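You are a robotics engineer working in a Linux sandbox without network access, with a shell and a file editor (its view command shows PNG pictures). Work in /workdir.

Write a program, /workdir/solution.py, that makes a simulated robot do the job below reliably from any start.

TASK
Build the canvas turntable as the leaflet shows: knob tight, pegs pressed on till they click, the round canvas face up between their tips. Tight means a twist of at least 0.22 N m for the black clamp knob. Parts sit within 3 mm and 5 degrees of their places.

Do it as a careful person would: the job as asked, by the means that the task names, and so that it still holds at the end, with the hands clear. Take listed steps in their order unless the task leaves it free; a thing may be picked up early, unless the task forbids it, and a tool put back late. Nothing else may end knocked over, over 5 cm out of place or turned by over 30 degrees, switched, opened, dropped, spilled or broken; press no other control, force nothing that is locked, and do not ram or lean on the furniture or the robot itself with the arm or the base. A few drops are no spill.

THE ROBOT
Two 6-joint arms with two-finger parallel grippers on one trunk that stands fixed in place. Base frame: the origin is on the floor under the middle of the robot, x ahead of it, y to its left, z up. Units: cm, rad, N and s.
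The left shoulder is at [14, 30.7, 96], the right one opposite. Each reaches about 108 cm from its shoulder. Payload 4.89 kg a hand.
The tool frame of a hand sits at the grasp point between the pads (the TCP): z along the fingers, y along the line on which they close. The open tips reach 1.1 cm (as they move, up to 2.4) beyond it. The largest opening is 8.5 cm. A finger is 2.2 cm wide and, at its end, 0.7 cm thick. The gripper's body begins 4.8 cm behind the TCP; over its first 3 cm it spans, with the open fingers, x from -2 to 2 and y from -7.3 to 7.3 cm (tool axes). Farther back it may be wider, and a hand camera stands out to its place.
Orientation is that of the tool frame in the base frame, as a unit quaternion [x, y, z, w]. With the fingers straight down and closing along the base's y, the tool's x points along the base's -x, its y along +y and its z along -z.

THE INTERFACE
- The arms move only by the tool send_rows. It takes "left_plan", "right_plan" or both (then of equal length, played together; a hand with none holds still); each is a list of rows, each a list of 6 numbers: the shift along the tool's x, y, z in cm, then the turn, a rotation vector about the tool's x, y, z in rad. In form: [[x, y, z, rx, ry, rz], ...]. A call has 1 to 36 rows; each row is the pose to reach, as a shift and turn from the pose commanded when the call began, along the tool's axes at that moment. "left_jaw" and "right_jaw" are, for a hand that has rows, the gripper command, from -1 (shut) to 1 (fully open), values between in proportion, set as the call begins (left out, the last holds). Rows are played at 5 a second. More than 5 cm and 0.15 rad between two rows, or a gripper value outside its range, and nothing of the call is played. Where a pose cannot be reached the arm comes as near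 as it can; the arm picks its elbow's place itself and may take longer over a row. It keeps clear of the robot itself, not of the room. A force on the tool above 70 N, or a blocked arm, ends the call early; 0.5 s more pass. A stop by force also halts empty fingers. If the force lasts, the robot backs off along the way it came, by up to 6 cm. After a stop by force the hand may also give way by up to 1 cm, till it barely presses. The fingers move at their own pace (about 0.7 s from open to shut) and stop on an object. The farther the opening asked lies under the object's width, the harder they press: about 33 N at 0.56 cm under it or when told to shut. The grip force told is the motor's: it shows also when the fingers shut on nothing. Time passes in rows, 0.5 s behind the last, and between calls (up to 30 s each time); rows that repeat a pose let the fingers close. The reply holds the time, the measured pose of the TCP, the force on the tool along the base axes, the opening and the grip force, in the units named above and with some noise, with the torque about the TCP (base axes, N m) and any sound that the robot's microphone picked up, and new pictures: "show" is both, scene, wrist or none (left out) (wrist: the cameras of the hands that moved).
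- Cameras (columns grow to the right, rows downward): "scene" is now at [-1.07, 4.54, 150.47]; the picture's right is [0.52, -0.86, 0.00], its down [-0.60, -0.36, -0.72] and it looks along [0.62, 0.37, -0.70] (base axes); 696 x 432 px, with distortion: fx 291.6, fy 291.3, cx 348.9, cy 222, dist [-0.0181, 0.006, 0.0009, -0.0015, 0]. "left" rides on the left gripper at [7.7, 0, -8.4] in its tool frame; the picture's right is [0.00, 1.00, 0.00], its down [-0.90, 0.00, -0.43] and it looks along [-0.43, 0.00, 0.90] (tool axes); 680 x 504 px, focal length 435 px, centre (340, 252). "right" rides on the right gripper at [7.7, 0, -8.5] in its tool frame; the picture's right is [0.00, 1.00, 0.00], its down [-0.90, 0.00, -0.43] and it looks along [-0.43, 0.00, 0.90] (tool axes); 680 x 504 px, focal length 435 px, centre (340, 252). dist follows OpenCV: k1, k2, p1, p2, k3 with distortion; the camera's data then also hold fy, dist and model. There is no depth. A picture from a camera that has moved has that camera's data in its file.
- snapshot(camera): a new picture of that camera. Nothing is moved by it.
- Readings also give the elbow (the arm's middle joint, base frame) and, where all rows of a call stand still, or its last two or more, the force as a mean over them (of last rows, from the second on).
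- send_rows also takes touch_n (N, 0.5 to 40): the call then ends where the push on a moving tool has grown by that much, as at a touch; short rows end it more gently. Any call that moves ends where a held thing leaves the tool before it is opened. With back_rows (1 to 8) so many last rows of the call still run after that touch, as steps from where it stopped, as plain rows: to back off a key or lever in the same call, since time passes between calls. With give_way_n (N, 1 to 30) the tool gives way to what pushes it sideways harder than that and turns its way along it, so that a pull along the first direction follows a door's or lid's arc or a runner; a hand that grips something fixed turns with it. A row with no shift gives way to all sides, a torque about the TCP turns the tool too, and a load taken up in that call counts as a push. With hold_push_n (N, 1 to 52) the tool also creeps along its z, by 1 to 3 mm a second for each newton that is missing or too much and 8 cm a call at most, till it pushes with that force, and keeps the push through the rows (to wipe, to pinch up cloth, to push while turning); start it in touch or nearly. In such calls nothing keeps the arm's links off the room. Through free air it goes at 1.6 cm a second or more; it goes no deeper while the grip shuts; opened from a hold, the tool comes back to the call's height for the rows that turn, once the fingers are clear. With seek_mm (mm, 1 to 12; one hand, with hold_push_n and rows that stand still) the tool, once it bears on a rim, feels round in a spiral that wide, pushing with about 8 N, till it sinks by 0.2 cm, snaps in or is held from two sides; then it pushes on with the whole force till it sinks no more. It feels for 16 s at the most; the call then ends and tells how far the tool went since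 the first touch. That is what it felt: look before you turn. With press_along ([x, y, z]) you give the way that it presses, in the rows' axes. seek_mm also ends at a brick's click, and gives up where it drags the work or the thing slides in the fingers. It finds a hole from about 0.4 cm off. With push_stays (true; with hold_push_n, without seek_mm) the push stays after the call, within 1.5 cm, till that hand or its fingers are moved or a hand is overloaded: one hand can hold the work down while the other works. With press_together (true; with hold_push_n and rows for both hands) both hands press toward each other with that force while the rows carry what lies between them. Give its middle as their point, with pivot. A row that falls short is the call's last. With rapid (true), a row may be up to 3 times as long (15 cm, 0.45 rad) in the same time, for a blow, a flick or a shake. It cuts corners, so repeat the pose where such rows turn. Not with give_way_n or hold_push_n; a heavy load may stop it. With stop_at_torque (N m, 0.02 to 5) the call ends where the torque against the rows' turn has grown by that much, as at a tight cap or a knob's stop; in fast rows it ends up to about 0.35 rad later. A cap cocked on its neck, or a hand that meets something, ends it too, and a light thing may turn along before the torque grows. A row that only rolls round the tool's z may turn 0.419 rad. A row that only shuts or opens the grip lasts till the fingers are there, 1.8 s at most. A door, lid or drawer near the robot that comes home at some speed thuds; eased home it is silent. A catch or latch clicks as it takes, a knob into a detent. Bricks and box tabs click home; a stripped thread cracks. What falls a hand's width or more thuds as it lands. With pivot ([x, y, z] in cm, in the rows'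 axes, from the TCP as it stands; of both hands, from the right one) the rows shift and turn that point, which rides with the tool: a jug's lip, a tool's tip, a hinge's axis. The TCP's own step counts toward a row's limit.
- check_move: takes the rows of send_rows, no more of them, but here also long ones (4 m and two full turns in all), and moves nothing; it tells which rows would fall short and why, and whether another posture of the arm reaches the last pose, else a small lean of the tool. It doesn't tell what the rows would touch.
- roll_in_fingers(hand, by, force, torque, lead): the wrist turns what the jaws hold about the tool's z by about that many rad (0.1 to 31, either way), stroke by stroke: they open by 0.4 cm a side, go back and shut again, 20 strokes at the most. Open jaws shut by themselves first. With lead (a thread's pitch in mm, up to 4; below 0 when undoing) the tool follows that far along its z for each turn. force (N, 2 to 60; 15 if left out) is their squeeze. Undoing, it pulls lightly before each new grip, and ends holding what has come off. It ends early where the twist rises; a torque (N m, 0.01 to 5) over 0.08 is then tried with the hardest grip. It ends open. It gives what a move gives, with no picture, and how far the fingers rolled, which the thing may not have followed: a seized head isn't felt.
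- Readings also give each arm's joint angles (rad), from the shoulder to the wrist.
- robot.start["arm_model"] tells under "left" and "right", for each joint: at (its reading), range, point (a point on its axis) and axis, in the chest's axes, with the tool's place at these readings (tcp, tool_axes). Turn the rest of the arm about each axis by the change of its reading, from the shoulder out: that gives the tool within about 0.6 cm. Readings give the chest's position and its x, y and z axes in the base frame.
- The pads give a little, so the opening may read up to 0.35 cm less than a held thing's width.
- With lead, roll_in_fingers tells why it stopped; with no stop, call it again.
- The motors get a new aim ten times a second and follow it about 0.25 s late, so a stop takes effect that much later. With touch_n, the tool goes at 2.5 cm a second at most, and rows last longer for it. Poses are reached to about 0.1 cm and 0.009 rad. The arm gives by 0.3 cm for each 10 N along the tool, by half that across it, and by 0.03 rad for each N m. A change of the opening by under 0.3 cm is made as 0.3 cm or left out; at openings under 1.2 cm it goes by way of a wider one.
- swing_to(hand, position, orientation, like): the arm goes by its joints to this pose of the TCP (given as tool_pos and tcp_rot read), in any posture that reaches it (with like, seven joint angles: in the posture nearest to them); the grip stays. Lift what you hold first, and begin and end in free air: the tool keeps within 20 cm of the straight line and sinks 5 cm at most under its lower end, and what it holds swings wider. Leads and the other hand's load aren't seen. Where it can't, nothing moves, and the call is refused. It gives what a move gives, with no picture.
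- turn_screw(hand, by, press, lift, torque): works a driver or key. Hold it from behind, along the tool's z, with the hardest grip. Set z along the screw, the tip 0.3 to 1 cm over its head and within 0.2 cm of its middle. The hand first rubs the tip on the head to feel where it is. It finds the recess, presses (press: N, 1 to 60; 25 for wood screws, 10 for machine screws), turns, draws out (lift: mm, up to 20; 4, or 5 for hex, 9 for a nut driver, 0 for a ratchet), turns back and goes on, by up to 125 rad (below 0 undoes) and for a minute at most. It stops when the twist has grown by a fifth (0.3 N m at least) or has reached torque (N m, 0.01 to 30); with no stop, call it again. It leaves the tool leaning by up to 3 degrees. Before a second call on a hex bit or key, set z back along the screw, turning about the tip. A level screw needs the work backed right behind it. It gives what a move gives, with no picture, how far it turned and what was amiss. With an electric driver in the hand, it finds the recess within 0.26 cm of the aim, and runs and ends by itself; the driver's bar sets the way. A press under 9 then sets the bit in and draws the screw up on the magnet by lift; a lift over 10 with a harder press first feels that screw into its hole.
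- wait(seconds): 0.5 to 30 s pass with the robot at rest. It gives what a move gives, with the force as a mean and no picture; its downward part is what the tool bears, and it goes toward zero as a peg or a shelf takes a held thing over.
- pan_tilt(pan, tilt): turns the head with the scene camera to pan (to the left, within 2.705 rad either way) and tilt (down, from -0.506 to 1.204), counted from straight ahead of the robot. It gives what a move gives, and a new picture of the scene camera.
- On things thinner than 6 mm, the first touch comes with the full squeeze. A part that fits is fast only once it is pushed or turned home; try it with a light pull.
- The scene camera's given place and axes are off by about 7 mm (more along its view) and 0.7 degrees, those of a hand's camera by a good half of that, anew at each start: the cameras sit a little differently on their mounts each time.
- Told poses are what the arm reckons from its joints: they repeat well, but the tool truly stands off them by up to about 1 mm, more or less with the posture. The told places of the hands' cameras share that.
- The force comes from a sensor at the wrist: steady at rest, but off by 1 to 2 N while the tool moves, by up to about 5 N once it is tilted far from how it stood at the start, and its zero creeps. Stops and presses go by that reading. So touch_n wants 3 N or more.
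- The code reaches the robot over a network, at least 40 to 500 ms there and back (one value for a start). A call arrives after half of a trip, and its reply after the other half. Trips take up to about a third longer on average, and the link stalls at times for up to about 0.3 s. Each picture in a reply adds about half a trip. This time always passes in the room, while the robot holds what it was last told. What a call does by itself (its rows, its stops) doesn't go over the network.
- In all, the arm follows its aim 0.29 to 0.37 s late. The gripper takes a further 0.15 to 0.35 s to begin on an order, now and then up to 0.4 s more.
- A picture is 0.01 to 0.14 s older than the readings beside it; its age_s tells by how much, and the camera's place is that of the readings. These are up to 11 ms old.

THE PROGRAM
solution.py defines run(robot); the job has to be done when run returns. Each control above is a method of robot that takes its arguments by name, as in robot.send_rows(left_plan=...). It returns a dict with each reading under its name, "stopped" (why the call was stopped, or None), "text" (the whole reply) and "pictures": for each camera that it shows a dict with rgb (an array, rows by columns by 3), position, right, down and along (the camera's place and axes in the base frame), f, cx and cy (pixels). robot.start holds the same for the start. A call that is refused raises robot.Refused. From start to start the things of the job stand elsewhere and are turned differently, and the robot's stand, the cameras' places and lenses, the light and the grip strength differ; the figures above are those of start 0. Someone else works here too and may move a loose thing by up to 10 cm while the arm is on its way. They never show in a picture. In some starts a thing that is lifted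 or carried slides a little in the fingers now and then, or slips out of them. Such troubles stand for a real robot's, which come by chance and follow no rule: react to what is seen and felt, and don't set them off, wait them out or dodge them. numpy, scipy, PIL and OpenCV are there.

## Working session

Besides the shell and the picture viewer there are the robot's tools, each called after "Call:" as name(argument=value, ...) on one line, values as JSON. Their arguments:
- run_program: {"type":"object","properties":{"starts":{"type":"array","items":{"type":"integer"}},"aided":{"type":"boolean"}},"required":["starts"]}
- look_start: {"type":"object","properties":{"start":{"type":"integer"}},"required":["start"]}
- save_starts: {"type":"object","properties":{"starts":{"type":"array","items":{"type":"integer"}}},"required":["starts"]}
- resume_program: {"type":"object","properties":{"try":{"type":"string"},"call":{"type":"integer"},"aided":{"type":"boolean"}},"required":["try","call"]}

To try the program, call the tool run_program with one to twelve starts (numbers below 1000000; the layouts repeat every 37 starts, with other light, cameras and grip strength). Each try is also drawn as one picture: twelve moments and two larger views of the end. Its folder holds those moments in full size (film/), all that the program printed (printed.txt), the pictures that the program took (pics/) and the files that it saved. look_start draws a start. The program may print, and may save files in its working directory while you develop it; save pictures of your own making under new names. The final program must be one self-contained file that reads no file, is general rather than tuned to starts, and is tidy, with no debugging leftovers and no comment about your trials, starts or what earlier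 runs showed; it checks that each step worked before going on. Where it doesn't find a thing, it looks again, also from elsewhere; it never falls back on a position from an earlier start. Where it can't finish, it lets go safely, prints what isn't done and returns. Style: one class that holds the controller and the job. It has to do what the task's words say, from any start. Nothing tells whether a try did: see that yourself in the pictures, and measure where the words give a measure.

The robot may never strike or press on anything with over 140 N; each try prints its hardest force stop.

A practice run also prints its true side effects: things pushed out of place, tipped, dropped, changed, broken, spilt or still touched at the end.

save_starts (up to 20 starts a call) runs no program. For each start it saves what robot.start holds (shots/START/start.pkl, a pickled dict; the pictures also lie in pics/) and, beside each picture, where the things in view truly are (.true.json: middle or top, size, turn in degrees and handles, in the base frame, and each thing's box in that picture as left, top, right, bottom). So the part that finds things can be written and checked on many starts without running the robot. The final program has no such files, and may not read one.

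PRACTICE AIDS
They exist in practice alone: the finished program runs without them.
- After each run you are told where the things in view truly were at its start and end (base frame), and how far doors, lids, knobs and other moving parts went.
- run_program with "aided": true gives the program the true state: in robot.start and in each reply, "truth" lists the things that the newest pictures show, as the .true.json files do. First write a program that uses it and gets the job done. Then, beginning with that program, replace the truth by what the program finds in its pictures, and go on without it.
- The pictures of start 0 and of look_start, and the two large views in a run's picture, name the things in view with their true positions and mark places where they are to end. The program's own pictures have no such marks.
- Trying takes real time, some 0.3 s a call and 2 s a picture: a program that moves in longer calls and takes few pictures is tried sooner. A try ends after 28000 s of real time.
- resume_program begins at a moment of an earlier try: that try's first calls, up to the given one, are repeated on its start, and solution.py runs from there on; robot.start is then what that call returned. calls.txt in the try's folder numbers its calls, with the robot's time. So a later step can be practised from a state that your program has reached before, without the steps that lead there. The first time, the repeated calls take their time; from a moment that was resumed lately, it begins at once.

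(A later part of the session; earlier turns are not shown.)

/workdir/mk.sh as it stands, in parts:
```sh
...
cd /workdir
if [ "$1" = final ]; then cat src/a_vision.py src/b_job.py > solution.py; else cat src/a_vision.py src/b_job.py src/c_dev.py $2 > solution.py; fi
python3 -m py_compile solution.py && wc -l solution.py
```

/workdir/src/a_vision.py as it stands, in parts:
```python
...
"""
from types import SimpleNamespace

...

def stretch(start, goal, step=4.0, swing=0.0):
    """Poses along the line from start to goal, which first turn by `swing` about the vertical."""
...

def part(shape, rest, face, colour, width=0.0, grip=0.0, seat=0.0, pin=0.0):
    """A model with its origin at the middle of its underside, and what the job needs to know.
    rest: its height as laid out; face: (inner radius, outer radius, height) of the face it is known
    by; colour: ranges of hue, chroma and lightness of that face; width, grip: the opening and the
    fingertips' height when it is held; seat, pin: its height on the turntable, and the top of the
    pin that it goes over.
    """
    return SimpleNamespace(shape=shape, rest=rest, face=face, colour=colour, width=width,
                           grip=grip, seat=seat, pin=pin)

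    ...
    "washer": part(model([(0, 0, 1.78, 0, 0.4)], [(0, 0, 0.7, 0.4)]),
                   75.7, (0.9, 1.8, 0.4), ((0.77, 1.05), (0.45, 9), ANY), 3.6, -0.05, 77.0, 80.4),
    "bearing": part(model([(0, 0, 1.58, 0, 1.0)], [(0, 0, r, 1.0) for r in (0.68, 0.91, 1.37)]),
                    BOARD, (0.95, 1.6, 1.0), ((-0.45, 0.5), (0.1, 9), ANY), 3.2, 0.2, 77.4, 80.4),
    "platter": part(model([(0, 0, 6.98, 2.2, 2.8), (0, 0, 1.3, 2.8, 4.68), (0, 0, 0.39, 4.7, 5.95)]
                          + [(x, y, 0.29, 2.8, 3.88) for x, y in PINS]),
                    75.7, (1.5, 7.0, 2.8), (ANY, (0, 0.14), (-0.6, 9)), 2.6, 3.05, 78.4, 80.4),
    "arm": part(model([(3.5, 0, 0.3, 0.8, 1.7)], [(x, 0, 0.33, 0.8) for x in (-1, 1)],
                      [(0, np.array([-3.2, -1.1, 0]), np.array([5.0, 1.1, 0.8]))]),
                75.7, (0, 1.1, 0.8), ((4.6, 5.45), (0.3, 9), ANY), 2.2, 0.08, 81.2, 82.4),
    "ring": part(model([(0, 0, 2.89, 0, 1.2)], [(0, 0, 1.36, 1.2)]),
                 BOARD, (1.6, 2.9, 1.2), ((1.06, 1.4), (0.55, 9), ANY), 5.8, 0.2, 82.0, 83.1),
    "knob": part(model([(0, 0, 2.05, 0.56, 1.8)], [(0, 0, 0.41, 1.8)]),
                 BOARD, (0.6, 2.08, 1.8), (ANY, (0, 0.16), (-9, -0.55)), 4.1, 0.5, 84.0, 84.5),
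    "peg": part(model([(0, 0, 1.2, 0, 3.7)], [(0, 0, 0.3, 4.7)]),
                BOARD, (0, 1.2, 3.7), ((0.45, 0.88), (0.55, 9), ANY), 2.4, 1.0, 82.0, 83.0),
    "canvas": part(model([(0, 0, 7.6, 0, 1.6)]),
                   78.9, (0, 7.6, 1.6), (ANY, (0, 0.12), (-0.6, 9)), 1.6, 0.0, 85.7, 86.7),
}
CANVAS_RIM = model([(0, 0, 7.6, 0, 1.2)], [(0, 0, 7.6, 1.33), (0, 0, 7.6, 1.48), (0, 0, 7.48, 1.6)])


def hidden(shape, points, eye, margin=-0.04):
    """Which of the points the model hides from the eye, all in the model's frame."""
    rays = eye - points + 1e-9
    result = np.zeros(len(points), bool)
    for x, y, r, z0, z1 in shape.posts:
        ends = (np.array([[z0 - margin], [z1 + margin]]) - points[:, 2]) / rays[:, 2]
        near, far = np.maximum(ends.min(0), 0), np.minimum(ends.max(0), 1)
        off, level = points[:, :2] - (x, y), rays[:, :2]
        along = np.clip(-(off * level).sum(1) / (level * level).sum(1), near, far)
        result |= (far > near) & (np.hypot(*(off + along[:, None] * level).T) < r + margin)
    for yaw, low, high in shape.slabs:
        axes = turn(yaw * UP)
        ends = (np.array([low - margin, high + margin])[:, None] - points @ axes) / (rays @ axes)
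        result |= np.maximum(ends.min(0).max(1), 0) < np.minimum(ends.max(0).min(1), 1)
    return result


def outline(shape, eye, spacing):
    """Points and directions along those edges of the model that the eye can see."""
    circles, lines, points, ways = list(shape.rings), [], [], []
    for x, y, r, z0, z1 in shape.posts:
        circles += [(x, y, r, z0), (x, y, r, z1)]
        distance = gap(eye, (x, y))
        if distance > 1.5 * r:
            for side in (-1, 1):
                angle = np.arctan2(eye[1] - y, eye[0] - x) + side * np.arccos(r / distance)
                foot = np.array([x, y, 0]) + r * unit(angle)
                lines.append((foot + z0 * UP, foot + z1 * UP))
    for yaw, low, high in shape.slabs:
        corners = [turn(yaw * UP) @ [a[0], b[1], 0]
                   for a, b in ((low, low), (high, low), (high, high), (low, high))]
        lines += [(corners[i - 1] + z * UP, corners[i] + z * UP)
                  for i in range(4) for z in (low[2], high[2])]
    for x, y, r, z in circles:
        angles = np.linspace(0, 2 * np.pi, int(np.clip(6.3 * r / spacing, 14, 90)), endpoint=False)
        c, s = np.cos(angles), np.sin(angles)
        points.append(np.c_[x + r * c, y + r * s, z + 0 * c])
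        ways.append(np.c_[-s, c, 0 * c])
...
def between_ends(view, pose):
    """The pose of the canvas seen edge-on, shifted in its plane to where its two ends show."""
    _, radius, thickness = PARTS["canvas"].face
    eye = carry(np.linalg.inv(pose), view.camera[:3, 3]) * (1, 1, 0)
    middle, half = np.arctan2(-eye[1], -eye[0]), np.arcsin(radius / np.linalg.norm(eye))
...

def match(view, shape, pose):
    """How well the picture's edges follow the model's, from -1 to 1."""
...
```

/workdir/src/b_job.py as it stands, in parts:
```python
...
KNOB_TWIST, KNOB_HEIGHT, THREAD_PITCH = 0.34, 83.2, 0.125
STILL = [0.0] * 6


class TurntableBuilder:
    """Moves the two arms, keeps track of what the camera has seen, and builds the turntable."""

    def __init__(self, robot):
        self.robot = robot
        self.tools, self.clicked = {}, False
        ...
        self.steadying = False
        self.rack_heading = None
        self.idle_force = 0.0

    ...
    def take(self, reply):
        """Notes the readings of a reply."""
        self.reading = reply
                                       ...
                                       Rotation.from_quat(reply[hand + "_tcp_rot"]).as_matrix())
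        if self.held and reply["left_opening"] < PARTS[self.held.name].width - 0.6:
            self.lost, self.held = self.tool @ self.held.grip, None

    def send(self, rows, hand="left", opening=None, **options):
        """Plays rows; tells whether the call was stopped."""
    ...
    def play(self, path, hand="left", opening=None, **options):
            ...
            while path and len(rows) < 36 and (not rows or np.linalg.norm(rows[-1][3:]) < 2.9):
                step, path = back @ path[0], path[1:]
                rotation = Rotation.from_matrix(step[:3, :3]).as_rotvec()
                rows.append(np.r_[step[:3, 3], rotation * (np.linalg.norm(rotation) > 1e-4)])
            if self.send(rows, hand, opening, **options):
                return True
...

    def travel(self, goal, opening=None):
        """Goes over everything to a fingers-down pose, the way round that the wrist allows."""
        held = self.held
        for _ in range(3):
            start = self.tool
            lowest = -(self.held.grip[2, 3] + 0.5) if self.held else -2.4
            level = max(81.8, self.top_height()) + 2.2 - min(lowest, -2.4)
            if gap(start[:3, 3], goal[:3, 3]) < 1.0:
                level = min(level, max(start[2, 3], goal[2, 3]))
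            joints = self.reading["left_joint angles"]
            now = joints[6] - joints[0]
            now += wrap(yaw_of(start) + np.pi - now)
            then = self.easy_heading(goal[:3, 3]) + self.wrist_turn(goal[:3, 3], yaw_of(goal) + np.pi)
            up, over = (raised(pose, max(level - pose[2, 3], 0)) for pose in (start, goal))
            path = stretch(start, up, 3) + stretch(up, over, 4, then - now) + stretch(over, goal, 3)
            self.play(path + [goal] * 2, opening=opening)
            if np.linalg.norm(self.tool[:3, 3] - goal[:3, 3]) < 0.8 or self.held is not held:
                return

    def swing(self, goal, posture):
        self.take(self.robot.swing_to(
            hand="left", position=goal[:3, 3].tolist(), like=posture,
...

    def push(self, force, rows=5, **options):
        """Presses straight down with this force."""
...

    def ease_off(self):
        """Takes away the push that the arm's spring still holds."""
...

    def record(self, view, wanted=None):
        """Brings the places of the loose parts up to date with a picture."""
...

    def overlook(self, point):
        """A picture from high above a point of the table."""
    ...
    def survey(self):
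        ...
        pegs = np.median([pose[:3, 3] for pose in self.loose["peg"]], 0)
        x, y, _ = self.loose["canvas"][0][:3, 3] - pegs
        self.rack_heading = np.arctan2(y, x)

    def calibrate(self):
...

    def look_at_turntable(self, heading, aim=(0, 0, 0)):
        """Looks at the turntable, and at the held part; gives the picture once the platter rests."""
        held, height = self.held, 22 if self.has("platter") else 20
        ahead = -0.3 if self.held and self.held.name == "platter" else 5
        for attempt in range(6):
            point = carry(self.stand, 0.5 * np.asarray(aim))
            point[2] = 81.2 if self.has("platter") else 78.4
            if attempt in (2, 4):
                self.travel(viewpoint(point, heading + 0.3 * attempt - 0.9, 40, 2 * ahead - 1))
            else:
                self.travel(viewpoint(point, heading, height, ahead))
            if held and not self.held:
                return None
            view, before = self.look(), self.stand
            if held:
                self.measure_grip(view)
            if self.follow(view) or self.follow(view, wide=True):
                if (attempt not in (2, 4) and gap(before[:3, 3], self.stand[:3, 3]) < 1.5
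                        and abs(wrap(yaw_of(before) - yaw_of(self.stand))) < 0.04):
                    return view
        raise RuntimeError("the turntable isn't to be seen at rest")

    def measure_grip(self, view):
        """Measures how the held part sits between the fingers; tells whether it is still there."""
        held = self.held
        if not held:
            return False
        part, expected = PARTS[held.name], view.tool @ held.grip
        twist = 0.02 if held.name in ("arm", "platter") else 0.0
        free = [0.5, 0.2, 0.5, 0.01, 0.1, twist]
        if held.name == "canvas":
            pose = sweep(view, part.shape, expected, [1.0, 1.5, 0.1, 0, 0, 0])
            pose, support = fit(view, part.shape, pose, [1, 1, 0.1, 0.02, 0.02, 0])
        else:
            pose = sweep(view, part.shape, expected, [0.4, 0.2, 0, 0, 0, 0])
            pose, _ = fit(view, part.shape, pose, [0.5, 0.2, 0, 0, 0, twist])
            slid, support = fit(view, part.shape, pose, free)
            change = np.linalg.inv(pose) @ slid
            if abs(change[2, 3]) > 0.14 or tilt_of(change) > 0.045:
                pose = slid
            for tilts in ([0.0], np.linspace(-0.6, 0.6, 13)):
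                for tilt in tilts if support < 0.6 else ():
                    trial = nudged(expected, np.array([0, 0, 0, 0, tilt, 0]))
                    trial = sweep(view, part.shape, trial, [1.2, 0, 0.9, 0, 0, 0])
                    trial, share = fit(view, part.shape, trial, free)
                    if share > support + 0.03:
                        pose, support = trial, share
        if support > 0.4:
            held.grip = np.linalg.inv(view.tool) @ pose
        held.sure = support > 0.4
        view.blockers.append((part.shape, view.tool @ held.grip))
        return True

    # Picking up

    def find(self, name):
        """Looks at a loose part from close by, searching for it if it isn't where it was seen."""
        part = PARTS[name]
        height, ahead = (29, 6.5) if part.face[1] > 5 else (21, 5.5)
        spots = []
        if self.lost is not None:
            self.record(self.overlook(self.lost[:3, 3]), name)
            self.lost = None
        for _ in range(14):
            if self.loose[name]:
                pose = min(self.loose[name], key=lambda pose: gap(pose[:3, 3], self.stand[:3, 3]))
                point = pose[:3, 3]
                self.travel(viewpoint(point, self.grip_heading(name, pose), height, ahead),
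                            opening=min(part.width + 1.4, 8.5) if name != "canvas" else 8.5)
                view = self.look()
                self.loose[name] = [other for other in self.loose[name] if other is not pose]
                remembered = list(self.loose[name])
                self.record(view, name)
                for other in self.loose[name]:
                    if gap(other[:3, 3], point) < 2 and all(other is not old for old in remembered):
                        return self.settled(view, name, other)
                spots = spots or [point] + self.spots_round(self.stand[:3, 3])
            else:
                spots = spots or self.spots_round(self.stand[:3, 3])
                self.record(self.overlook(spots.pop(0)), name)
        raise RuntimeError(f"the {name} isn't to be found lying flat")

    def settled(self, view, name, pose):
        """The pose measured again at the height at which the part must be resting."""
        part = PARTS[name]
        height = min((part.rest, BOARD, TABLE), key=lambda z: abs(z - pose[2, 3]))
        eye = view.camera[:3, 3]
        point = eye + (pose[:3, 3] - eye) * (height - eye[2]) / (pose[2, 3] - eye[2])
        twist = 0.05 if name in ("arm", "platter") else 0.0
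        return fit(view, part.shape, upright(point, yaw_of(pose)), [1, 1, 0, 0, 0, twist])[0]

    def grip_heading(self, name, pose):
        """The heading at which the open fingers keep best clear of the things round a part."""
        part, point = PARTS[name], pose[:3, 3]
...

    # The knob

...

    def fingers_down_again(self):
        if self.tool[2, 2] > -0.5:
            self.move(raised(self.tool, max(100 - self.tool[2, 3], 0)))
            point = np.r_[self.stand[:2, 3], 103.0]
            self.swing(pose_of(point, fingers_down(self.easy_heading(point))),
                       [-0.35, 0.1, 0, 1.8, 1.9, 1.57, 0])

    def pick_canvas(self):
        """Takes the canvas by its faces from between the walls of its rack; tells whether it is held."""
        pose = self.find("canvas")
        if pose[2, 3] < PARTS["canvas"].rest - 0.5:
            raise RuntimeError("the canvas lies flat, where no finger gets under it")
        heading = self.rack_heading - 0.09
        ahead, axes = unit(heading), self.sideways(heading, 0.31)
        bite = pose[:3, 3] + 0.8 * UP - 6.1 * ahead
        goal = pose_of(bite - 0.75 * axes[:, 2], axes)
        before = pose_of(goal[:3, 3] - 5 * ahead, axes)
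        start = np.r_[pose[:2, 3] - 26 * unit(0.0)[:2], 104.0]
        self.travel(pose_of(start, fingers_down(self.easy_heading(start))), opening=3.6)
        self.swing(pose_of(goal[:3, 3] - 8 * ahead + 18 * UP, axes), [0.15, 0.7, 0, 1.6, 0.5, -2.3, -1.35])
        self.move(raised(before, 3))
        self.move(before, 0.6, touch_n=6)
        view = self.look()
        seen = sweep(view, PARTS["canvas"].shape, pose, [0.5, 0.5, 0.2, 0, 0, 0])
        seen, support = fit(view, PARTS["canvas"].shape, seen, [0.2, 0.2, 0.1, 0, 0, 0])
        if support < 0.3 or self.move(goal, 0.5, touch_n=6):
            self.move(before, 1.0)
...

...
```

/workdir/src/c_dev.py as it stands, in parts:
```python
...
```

View /workdir/v.png

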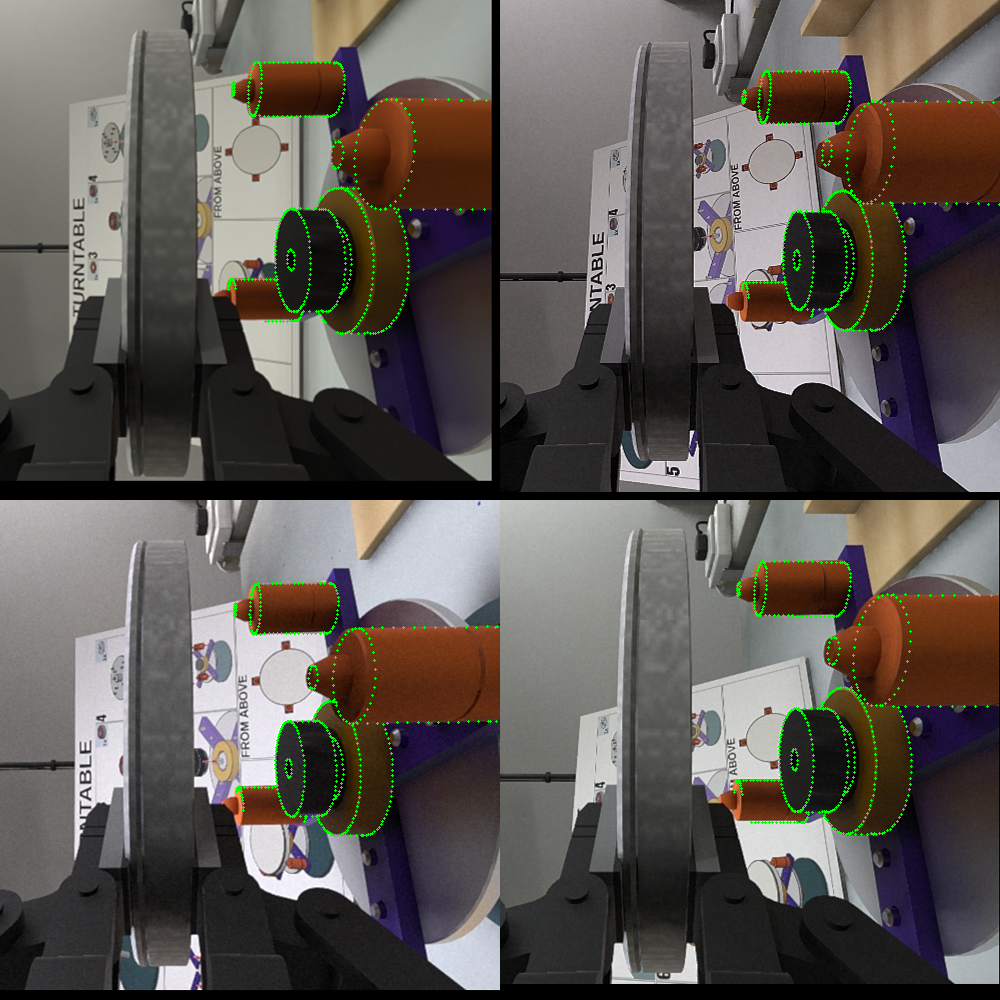

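```bash
cd /workdir && cat > /tmp/a.py <<'E'
import sys,pickle; sys.path.insert(0,'/workdir/dev')
from lg import *
def flat(e,centre,head,z,half=20,cell=0.05):
    v=V(e); t=np.arange(-half,half,cell)
    P=np.r_[centre[:2],z]+t[None,:,None]*S.unit(head)-t[:,None,None]*S.unit(head+np.pi/2)
    im=cv2.remap(bright(rgb(e),0.8),S.project(v,P).astype(np.float32),None,cv2.INTER_LINEAR)
    for k in range(-half,half,5):
        u=int((k+half)/cell); im[u,::4]=(255,0,0); im[::4,u]=(255,0,0)
    return im
L=logs('014_start45'); print([n for n in L if n>335])
e=L[[n for n in L if n>335][3]]; h=e['state']['rack_heading']; c=L[313]['state']['loose']['canvas']; print(np.degrees(h)); c=np.array([88.26,35.99,0])
ims=[flat(e,c,h,78.9,half=15)]
e=L[[n for n in L if n>335][5]]; ims.append(flat(e,c,h,78.9,half=15))
L=logs('014_start49'); ns=[n for n in L if n>139]; print([(n,L[n]['where'][:12]) for n in ns])
ims+= [rgb(L[ns[1]]),rgb(L[ns[2]])]
save(ims,cols=2)
for s,name,n in ((43,'ball bearing',44),(44,'orange canvas peg',389),(46,'orange canvas peg',303),(47,'yellow clamp ring',144),(49,'yellow clamp ring',141),(50,'black clamp knob',166)):
    L=logs(f'014_start{s}'); ns=sorted(L); st=L[ns[-1]]['state']; h=st['rack_heading']
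    cv=[t['centre'] for k in ns for t in L[k]['truth'] if t['name']=='round blank canvas'][0]
    B=np.linalg.inv(S.upright(cv,h)); seen=[]
    for k in ns:
        if n-6<=k<=n+12:
            for t in L[k]['truth']:
                if t['name']==name and t['centre'][2]<78 and all(S.gap(t['centre'],q)>1 for q in seen): seen.append(t['centre'])
    print(s,name,'head %.0f'%np.degrees(h),[S.carry(B,q)[:2].round(1).tolist() for q in seen])
E
python3 /tmp/a.py
```

```text
[336, 338, 340, 342, 344, 346, 348]
44.318133778830756
[(141, 'pick<add'), (143, 'find<pick<ad'), (145, 'overlook<fin'), (147, 'overlook<fin'), (149, 'overlook<fin'), (151, 'overlook<fin'), (153, 'overlook<fin'), (155, 'overlook<fin'), (157, 'overlook<fin'), (159, 'overlook<fin'), (161, 'overlook<fin'), (163, 'overlook<fin'), (165, 'overlook<fin'), (167, 'overlook<fin'), (169, 'overlook<fin')]
43 ball bearing head 49 [[-13.0, 9.0], [-5.4, 8.4]]
44 orange canvas peg head 47 [[-20.5, -2.7], [-20.4, -8.0], [-17.6, 3.7]]
46 orange canvas peg head 44 [[-20.5, -8.1], [-13.6, -7.9]]
47 yellow clamp ring head 46 [[-13.1, 1.1], [-10.4, 6.5]]
49 yellow clamp ring head 47 [[-13.0, 1.2], [-4.5, 0.3]]
50 black clamp knob head 44 [[-13.0, -7.4], [-11.1, 0.6]]
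```

View /workdir/v.png

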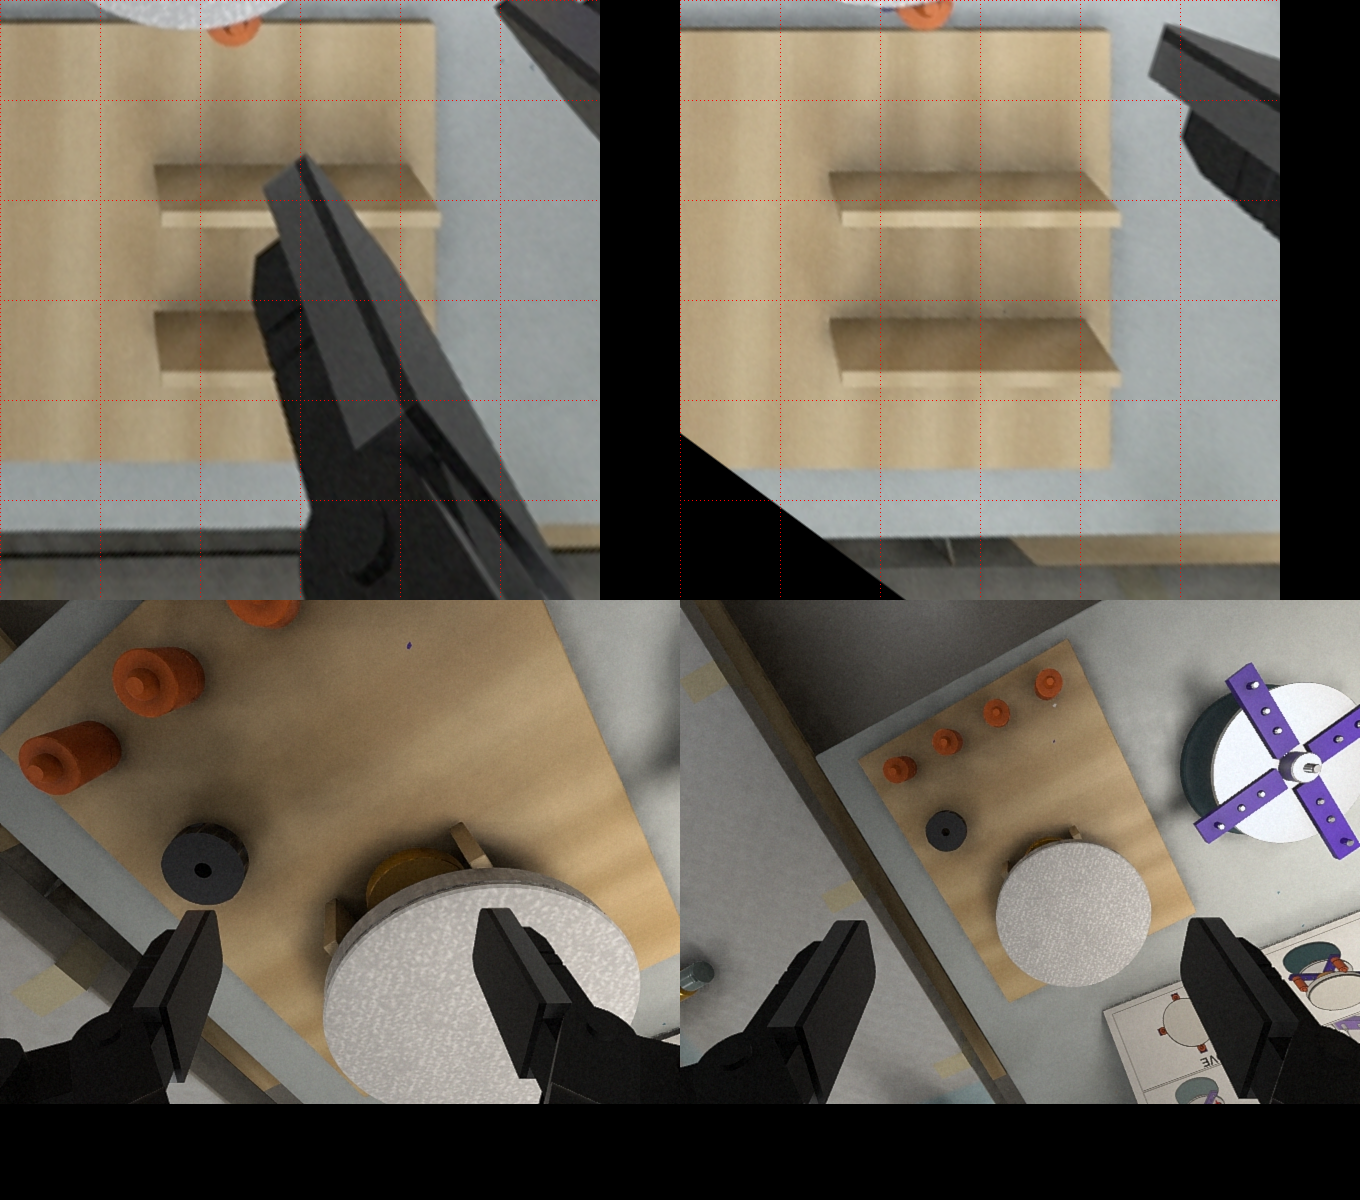

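```bash
cd /workdir && cat dev/kin.py | head -30; python3 - <<'E'
import pickle,numpy as np,cv2,glob
np.set_printoptions(precision=1,suppress=True)
s=pickle.load(open('/workdir/shots/0/start.pkl','rb'))
m=s['arm_model']['left']
for k in m: print(k,np.array(m[k]).tolist())
ims=[]
for f in ['runs/015_start51/film/00_0s.png']+sorted(glob.glob('runs/014_start45/film/*.png'))[6:8]:
    im=cv2.imread(f); print(f,im.shape); ims.append(im)
o=cv2.resize(ims[0][:300,420:696],None,fx=3,fy=3,interpolation=cv2.INTER_CUBIC)
cv2.imwrite('v.png',(255*(o/255.)**0.6).astype(np.uint8))
E
```

```text
import numpy as np, pickle
from scipy.spatial.transform import Rotation as Rot
from scipy.optimize import least_squares
np.set_printoptions(precision=2,suppress=True,linewidth=200)
st=pickle.load(open('/workdir/shots/0/start.pkl','rb'))
def fk(h,q):
    m=st['arm_model'][h]; R=np.eye(3); t=np.array([0,0,96.]); pts=[]
    for a,p,q0,qi in zip(m['axis'],m['point'],m['at'],q):
        p=np.array(p); pts.append(R@p+t)
        if not any(a): continue
        Q=Rot.from_rotvec(np.array(a)*(qi-q0)).as_matrix()
        t=t+R@(p-Q@p); R=R@Q
    return R@np.array(m['tcp'])+t, R@np.array(m['tool_axes']).T, np.array(pts)
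def ik(h,p,R,q0):
    rg=np.array(st['arm_model'][h]['range']); ix=[0,1,3,4,5,6]
    def full(x): q=np.zeros(7); q[ix]=x; return q
    def f(x):
        a,B,_=fk(h,full(x)); return np.r_[a-p,30*Rot.from_matrix(R.T@B).as_rotvec()]
    o=least_squares(f,np.clip(np.array(q0)[ix],rg[ix,0]+1e-3,rg[ix,1]-1e-3),bounds=(rg[ix,0],rg[ix,1]))
    return full(o.x),np.linalg.norm(o.fun)
def down(yaw, tilt=0.0, roll=0.):
    return Rot.from_euler('z', yaw).as_matrix() @ Rot.from_euler('y', -tilt).as_matrix() @ np.diag([-1., 1., -1.])@Rot.from_euler('z', roll).as_matrix()
if __name__=='__main__':
    r=np.radians
    for F in [(68.9,50.5),(68,53.7),(66,55.2),(70,56),(58.7,47.3),(57.6,51.3)]:
        for t in (45,52,60):
          for dh in (0,):
            hd=np.arctan2(F[1]+42,F[0]-6)+r(dh); R=down(hd,r(t))
            p=np.r_[np.array(F)-8.3*np.array([np.cos(hd),np.sin(hd)]),81.4]-2.35*R[:,2]
            q,e=ik('right',p,R,[.8,1,0,.6,2,1.57,0]); print(F,t,round(np.degrees(hd)),q,round(e,2),fk('right',q)[2][4])
at [-0.6175, -0.38554, 0.0, 2.03942, 1.6544, 1.57062, -0.61715]
range [[-2.96706, 2.96706], [-1.65806, 1.95477], [0.0, 0.0], [0.03491, 2.86234], [-1.15192, 4.76475], [-2.96706, 2.96706], [-3.05433, 3.05433]]
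point [[6.0, 42.0, 0.0], [13.99, 30.75, 0.0], [13.99, 30.75, 0.0], [-6.62, 32.18, 39.38], [25.23, 54.8, 36.13], [32.58, 44.44, 36.13], [40.74, 50.24, 26.13]]
axis [[0.0, 0.0, -1.0], [-0.5791, 0.8153, 0.0], [0.0, 0.0, 0.0], [-0.5791, 0.8153, 0.0], [0.5791, -0.8153, 0.0], [0.8153, 0.5791, 0.0004], [-0.0004, -0.0002, 1.0]]
slides [False, False, False, False, False, False, False]
tcp [40.74, 50.24, 11.93]
tool_axes [[-1.0, -0.0004, -0.0004], [-0.0004, 1.0, 0.0002], [0.0004, 0.0002, -1.0]]
runs/015_start51/film/00_0s.png (400, 640, 3)
runs/014_start45/film/06_247s.png (400, 640, 3)
runs/014_start45/film/07_345s.png (400, 640, 3)
```

View /workdir/v.png

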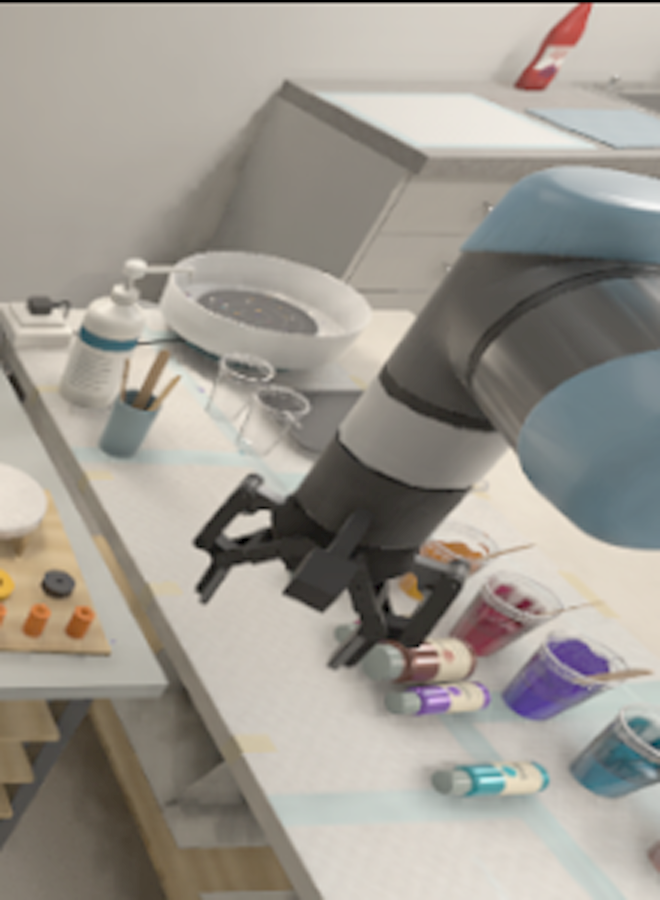

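```bash
cd /workdir && cat > /tmp/a.py <<'E'
import sys,pickle; sys.path.insert(0,'/workdir/dev')
from lg import *
L=logs('014_start45'); e=L[328]; v=V(e); st=e['state']['stand']
sh=S.model([(0,0,2.05,0.56,1.8),(0,0,1.6,0,0.5)],[(0,0,.41,1.8)])
p,s=S.fit(v,S.PARTS['knob'].shape,S.upright(np.r_[st[:2,3],83.2]),[1,1,1,0,0,0])
a=bright(overlay(e,v,[(sh,p)],p[:3,3],80,4),0.5)
e=L[322]; b=bright(crop(e,[66.2,49.7,80],100,3),0.6)
e=L[324]; v=V(e); b=bright(crop(e,[66.2,49.7,83],80,4),0.5)
save([a,b])
E
python3 /tmp/a.py
```

```text
(no output)
```

View /workdir/v.png

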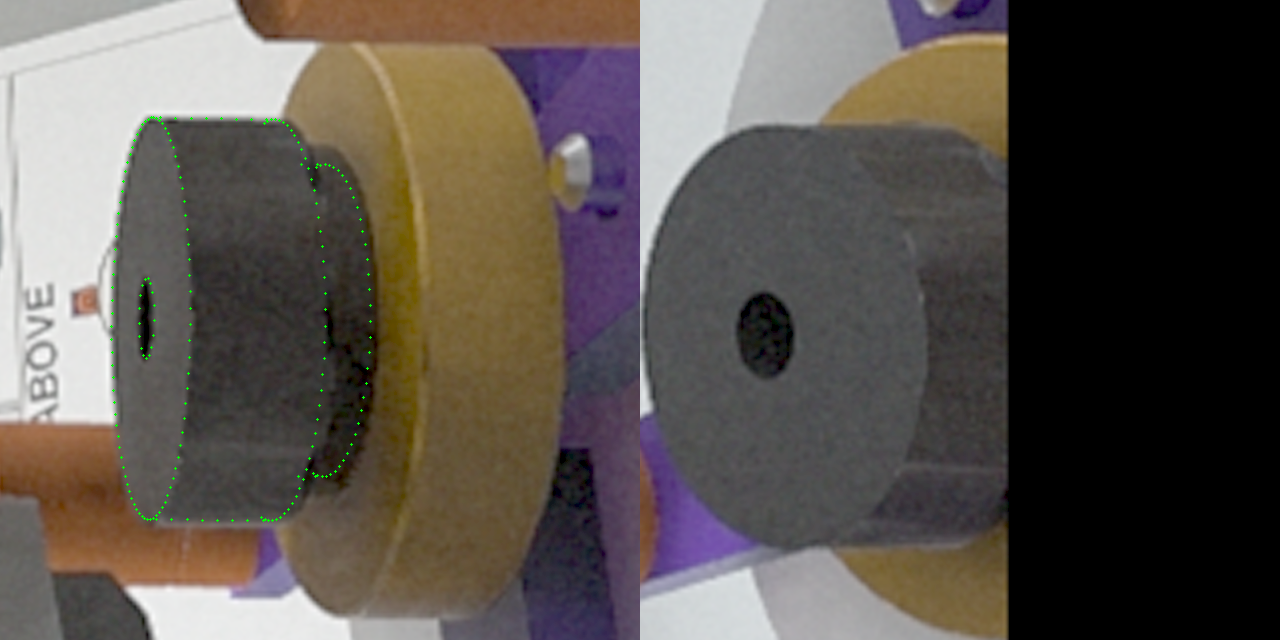

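```bash
cd /workdir && python3 - <<'E'
p='src/a_vision.py'; s=open(p).read()
def rep(a,b):
    global s
    assert s.count(a)==1,(s.count(a),a)
    s=s.replace(a,b)
rep('''def stretch(start, goal''','''def backed(tool, distance):
    """The tool pose drawn back along its fingers."""
    return tool @ pose_of(-distance * UP)


def turned(pose, vector, point):
    """The pose turned by a rotation vector about a point."""
    return pose_of(point, turn(vector)) @ pose_of(-np.asarray(point)) @ pose


def stretch(start, goal''')
rep('''def part(shape, rest, face, colour, width=0.0, grip=0.0, seat=0.0, pin=0.0):''','''def part(shape, rest, face, colour, width=0.0, grip=0.0, pinch=0.0, seat=0.0, pin=0.0):''')
rep('''    by; colour: ranges of hue, chroma and lightness of that face; width, grip: the opening and the
    fingertips' height when it is held; seat, pin: its height on the turntable, and the top of the
    pin that it goes over.
''','''    by; colour: ranges of hue, chroma and lightness of that face; width, grip, pinch: the opening,
    and the heights of the fingertips and of the middle of the hold; seat, pin: its height on the
    turntable, and the top of the pin that it goes over.
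''')
rep('''grip=grip, seat=seat''','''grip=grip, pinch=pinch, seat=seat''')
rep('3.6, -0.05, 77.0','3.6, -0.05, 0.2, 77.0'); rep('3.2, 0.2, 77.4','3.2, 0.2, 0.6, 77.4'); rep('2.6, 3.05, 78.4','2.6, 3.05, 3.9, 78.4')
rep('2.2, 0.08, 81.2','2.2, 0.08, 0.4, 81.2'); rep('5.8, 0.2, 82.0','5.8, 0.2, 0.7, 82.0'); rep('4.1, 0.5, 84.0','4.1, 0.5, 1.2, 84.0')
rep('2.4, 1.0, 82.0','2.4, 1.0, 2.1, 82.0'); rep('1.6, 0.0, 85.7','1.6, 0.0, 0.8, 85.7')
rep('''(0, 0, 7.48, 1.6)])
''','''(0, 0, 7.48, 1.6)])

# The canvas's rack, and the bounds of the room that the hand may use, from the middle of the rack.
RACK = model(slabs=[(yaw, np.array([-7, 3.6, 0]), np.array([7, 4.4, 4.9])) for yaw in (0, np.pi)])
BOUNDS = model(slabs=[(0, np.array([17, -90, 0]), np.array([90, 120, 40])),
                      (0, np.array([-90, -90, 0]), np.array([90, -16, 12])),
                      (0, np.array([-90, 75, 0]), np.array([90, 120, 40]))])


def extent(shape, pose):
    """The low and the high corner of the upright box round a model."""
    points = [r * unit(angle) + (x, y, z) for x, y, r, *heights in shape.posts for z in heights
              for angle in np.arange(0, 6.28, 0.2)]
    points += [turn(yaw * UP) @ corner for yaw, *ends in shape.slabs for corner in product(*zip(*ends))]
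    points = carry(pose, points)
    return points.min(0), points.max(0)


def distance_to(shape, points):
    """How far points lie outside a model (below 0: inside), in the model's frame."""
    beyond = [np.c_[np.hypot(*(points[:, :2] - (x, y)).T) - r,
                    np.maximum(z0 - points[:, 2], points[:, 2] - z1)] for x, y, r, z0, z1 in shape.posts]
    for yaw, low, high in shape.slabs:
        local = points @ turn(yaw * UP)
        beyond.append(np.maximum(low - local, local - high))
    return np.min([np.linalg.norm(np.maximum(b, 0), axis=1) + np.minimum(b.max(1), 0) for b in beyond], 0)


def hand_balls(tool, opening, across):
    """Balls (x, y, z, r) that outline the fingers, hand, camera and wrist; across: the elbow's axis."""
    half, tip = opening / 2, finger_reach(opening)
    balls = np.array([(share * x, side * (half + out), tip - back, 0)
                      for x, out, back in ((1.1, 0, 0), (1.1, 0.8, 0), (1.1, 1.5, 1.5), (1.4, 2.4, 3.2),
                                           (1.9, 3.6, 5), (2.0, 4.5, 7))
                      for share in (-1, -0.5, 0, 0.5, 1) for side in (-1, 1)]
                     + [(8.2, 0, -9.4, 2.9), (0, 0, -9.5, 4.2), (0, 0, -16, 4.2), (0, 0, -24.2, 6)])
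    balls[:, :3] = carry(tool, balls[:, :3])
    link = np.cross(across, tool[:3, 2])
    joint = balls[-1] + np.r_[10 * link / np.linalg.norm(link), 0]
    return np.vstack([balls, joint, joint + np.r_[12.7 * across, 0]])
''')
rep('from types import SimpleNamespace','from itertools import product\nfrom types import SimpleNamespace')
rep('''    _, radius, thickness = PARTS["canvas"].face
    eye''','''    radius, thickness = 7.64, PARTS["canvas"].face[2]
    eye''')
rep('''def match(view, shape, pose):''','''def long_guesses(view, name, base, known):
    """Poses of a peg or an arm lying along each patch of its colour that isn't a known part's."""
    part, eye = PARTS[name], view.camera[:3, 3]
    places, pixels = from_above(view, base + 1, 0.15)
    paint = cv2.remap(painted(view, part.colour).astype(np.uint8), pixels, None, cv2.INTER_NEAREST)
    for pose in known:
        back = np.linalg.inv(pose)
        behind = carry(back, eye + 3 * (places[paint > 0] - eye))
        paint[paint > 0] = ~hidden(part.shape, behind, carry(back, eye), 0.25)
    paint = cv2.morphologyEx(cv2.morphologyEx(paint, cv2.MORPH_OPEN, np.ones((3, 3))),
                             cv2.MORPH_CLOSE, np.ones((19, 19)))
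    guesses = []
    for contour in cv2.findContours(paint, cv2.RETR_EXTERNAL, cv2.CHAIN_APPROX_SIMPLE)[0]:
        middle, sides, angle = cv2.minAreaRect(contour)
        if 150 < cv2.contourArea(contour) < 1500:
            middle = places[0, 0] + (0.15 * middle[0], 0.15 * middle[1], 0)
            long = np.radians(angle) + np.pi / 2 * (sides[1] > sides[0])
            if name == "arm":
                centre = np.array([0.9, 0, 0.6])
                turns = product(long + np.array([0, np.pi]), np.linspace(-0.6, 0.6, 7), (-0.4, 0, 0.4))
            else:
                centre = 2.1 * UP
                turns = product(long + np.arange(0, 6.28, np.pi / 6), (0.1, 0.6, 1.2, 1.57, 1.9), (0,))
            guesses += [pose_of(middle, Rotation.from_euler("ZYX", angles).as_matrix()) @ pose_of(-centre)
                        for angles in turns]
    return guesses


def detect_askew(view, name, known):
    """Like detect, for parts that lean, lie on their side or rest on something."""
    part, found = PARTS[name], []
    for base in (TABLE + 0.7, 78.0, 82.0) + (86.0,) * (name == "canvas"):
        if name in ("arm", "peg"):
            guesses = long_guesses(view, name, base, known)
        else:
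            leans = [0 * UP] + [tilt * unit(way) for tilt in (0.15, 0.4) for way in np.arange(0, 6.2, 0.79)]
            guesses = [turned(guess, lean, carry(guess, part.face[2] * UP))
                       for guess in round_guesses(view, name, base)[:2] for lean in leans]
        slack = {"arm": [1.0, 0.5, 0, 0, 0, 0.08], "peg": [0.6, 0.4, 0.6, 0, 0, 0]}.get(
            name, 2 * [max(0.4, part.face[1] / 10)] + [0, 0, 0, 0])
        guesses = [sweep(view, part.shape, guess, slack) for guess in guesses]
        for pose in sorted(guesses, key=lambda guess: -match(view, part.shape, guess))[:5]:
            if name == "platter":
                pose = best_turn(view, part.shape, pose)
            free = [1, 1, 1, 0.15, 0.15, 0.1 * (name in ("arm", "platter"))]
            pose, support = fit(view, part.shape, fit(view, part.shape, pose, free, (5, 4, 3, 2))[0], free)
            if (support > 0.5 and extent(part.shape, pose)[0][2] > TABLE - 0.8
                    and (name in ("arm", "peg") or face_colour(view, name, pose) > 0.4)):
                found.append((support, pose))
    return sorted(found, key=lambda entry: -entry[0])


def match(view, shape, pose):''')
open(p,'w').write(s)

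p='src/b_job.py'; s=open(p).read()
def between(a,b,new):
    global s
    i=s.index(a); j=s.index(b,i)
    s=s[:i]+new+s[j:]
rep('''        self.rack_heading = None
''','''        self.rack = self.homes = None
        self.blocked = []
''')
between('''        if self.held and reply["left_opening"]''','''    def send(''','''        if self.held and (reply["left_opening"] < PARTS[self.held.name].width - 0.6
                          or "left the tool" in str(reply.get("stopped"))):
            name, self.lost, self.held = self.held.name, self.tool @ self.held.grip, None
            raise InterruptedError(f"The {name} slipped from the fingers.")

''')
rep('''        """Notes the readings of a reply."""''','''        """Notes the readings of a reply; interrupts the work if they show that a part is lost."""''')
between('''    def travel(''','''    def swing(''','''    def travel(self, goal, opening=None):
        """Goes over everything to a fingers-down pose, the way round that the wrist allows."""
        self.fingers_down_again()
        for _ in range(3):
            start = self.tool
            reach = max(self.held.grip[2, 3] + 0.5, 2.4) if self.held else 2.4
            level = max(81.8, self.top_height()) + 2.2 + reach
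            if gap(start[:3, 3], goal[:3, 3]) < 1.0 and min(tilt_of(start), tilt_of(goal)) > 3:
                level = min(level, max(start[2, 3], goal[2, 3]))
            joints = self.reading["left_joint angles"]
            now = joints[6] - joints[0]
            now += wrap(yaw_of(start) + np.pi - now)
            then = self.easy_heading(goal[:3, 3]) + self.wrist_turn(goal[:3, 3], yaw_of(goal) + np.pi)
            up, over = (backed(pose, max(level - pose[2, 3], 0) / -pose[2, 2]) for pose in (start, goal))
            path = stretch(start, up, 3) + stretch(up, over, 4, then - now) + stretch(over, goal, 3)
            self.play(path + [goal] * 2, opening=opening)
            if np.linalg.norm(self.tool[:3, 3] - goal[:3, 3]) < 0.8:
                return True
        return False

''')
between('''    def push(''','''    def ease_off(''','''    def push(self, force, rows=5, goal=None, **options):
        """Presses straight down with this force, and makes a small step to a goal meanwhile."""
        row = STILL if goal is None else row_of(np.linalg.inv(self.tool) @ goal)
        self.send([row] * rows, hold_push_n=force, press_along=(-UP @ self.tool[:3, :3]).tolist(), **options)

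''')
rep('''                step, path = back @ path[0], path[1:]
                rotation = Rotation.from_matrix(step[:3, :3]).as_rotvec()
                rows.append(np.r_[step[:3, 3], rotation * (np.linalg.norm(rotation) > 1e-4)])
''','''                rows.append(row_of(back @ path[0]))
                path = path[1:]
''')
rep('''STILL = [0.0] * 6

''','''STILL = [0.0] * 6


def row_of(step):
    rotation = Rotation.from_matrix(step[:3, :3]).as_rotvec()
    return np.r_[step[:3, 3], rotation * (np.linalg.norm(rotation) > 1e-4)]

''')
between('''    def record(''','''    def overlook(''','''    def missing(self, name):
        return len(self.loose[name]) < self.to_do.count(name)

    def record(self, view, wanted=None):
        """Brings the places of the loose parts up to date with a picture."""
        before = list(view.blockers)
        for name in set(self.to_do):
            part = PARTS[name]
            if wanted and name != wanted and part.face[1] > 5:
                continue
            view.blockers = before + [(self.built(), self.stand)]
            if self.rack is not None and name != "canvas":
                view.blockers += [(RACK, self.rack)]
                view.blockers += [(PARTS["canvas"].shape, pose) for pose in self.loose["canvas"]]
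            heights = {part.rest, BOARD, TABLE} if name == wanted else {part.rest}
            found = sorted((entry for height in heights for entry in detect(view, name, height)),
                           key=lambda entry: -entry[0])
            circle = np.array([(part.face[1] + 3 * (name == "arm")) * unit(angle) + part.face[2] * UP
                               for angle in np.arange(0, 6.28, 0.4)])
            unseen = [pose for pose in self.loose[name] if not in_sight(view, carry(pose, circle)).all()]
            self.loose[name] = []
            self.note(name, [pose for _, pose in found] + unseen)
            if name == wanted and self.missing(name):
                placed = [self.place_of(piece) for piece in self.pieces if piece[0] == name]
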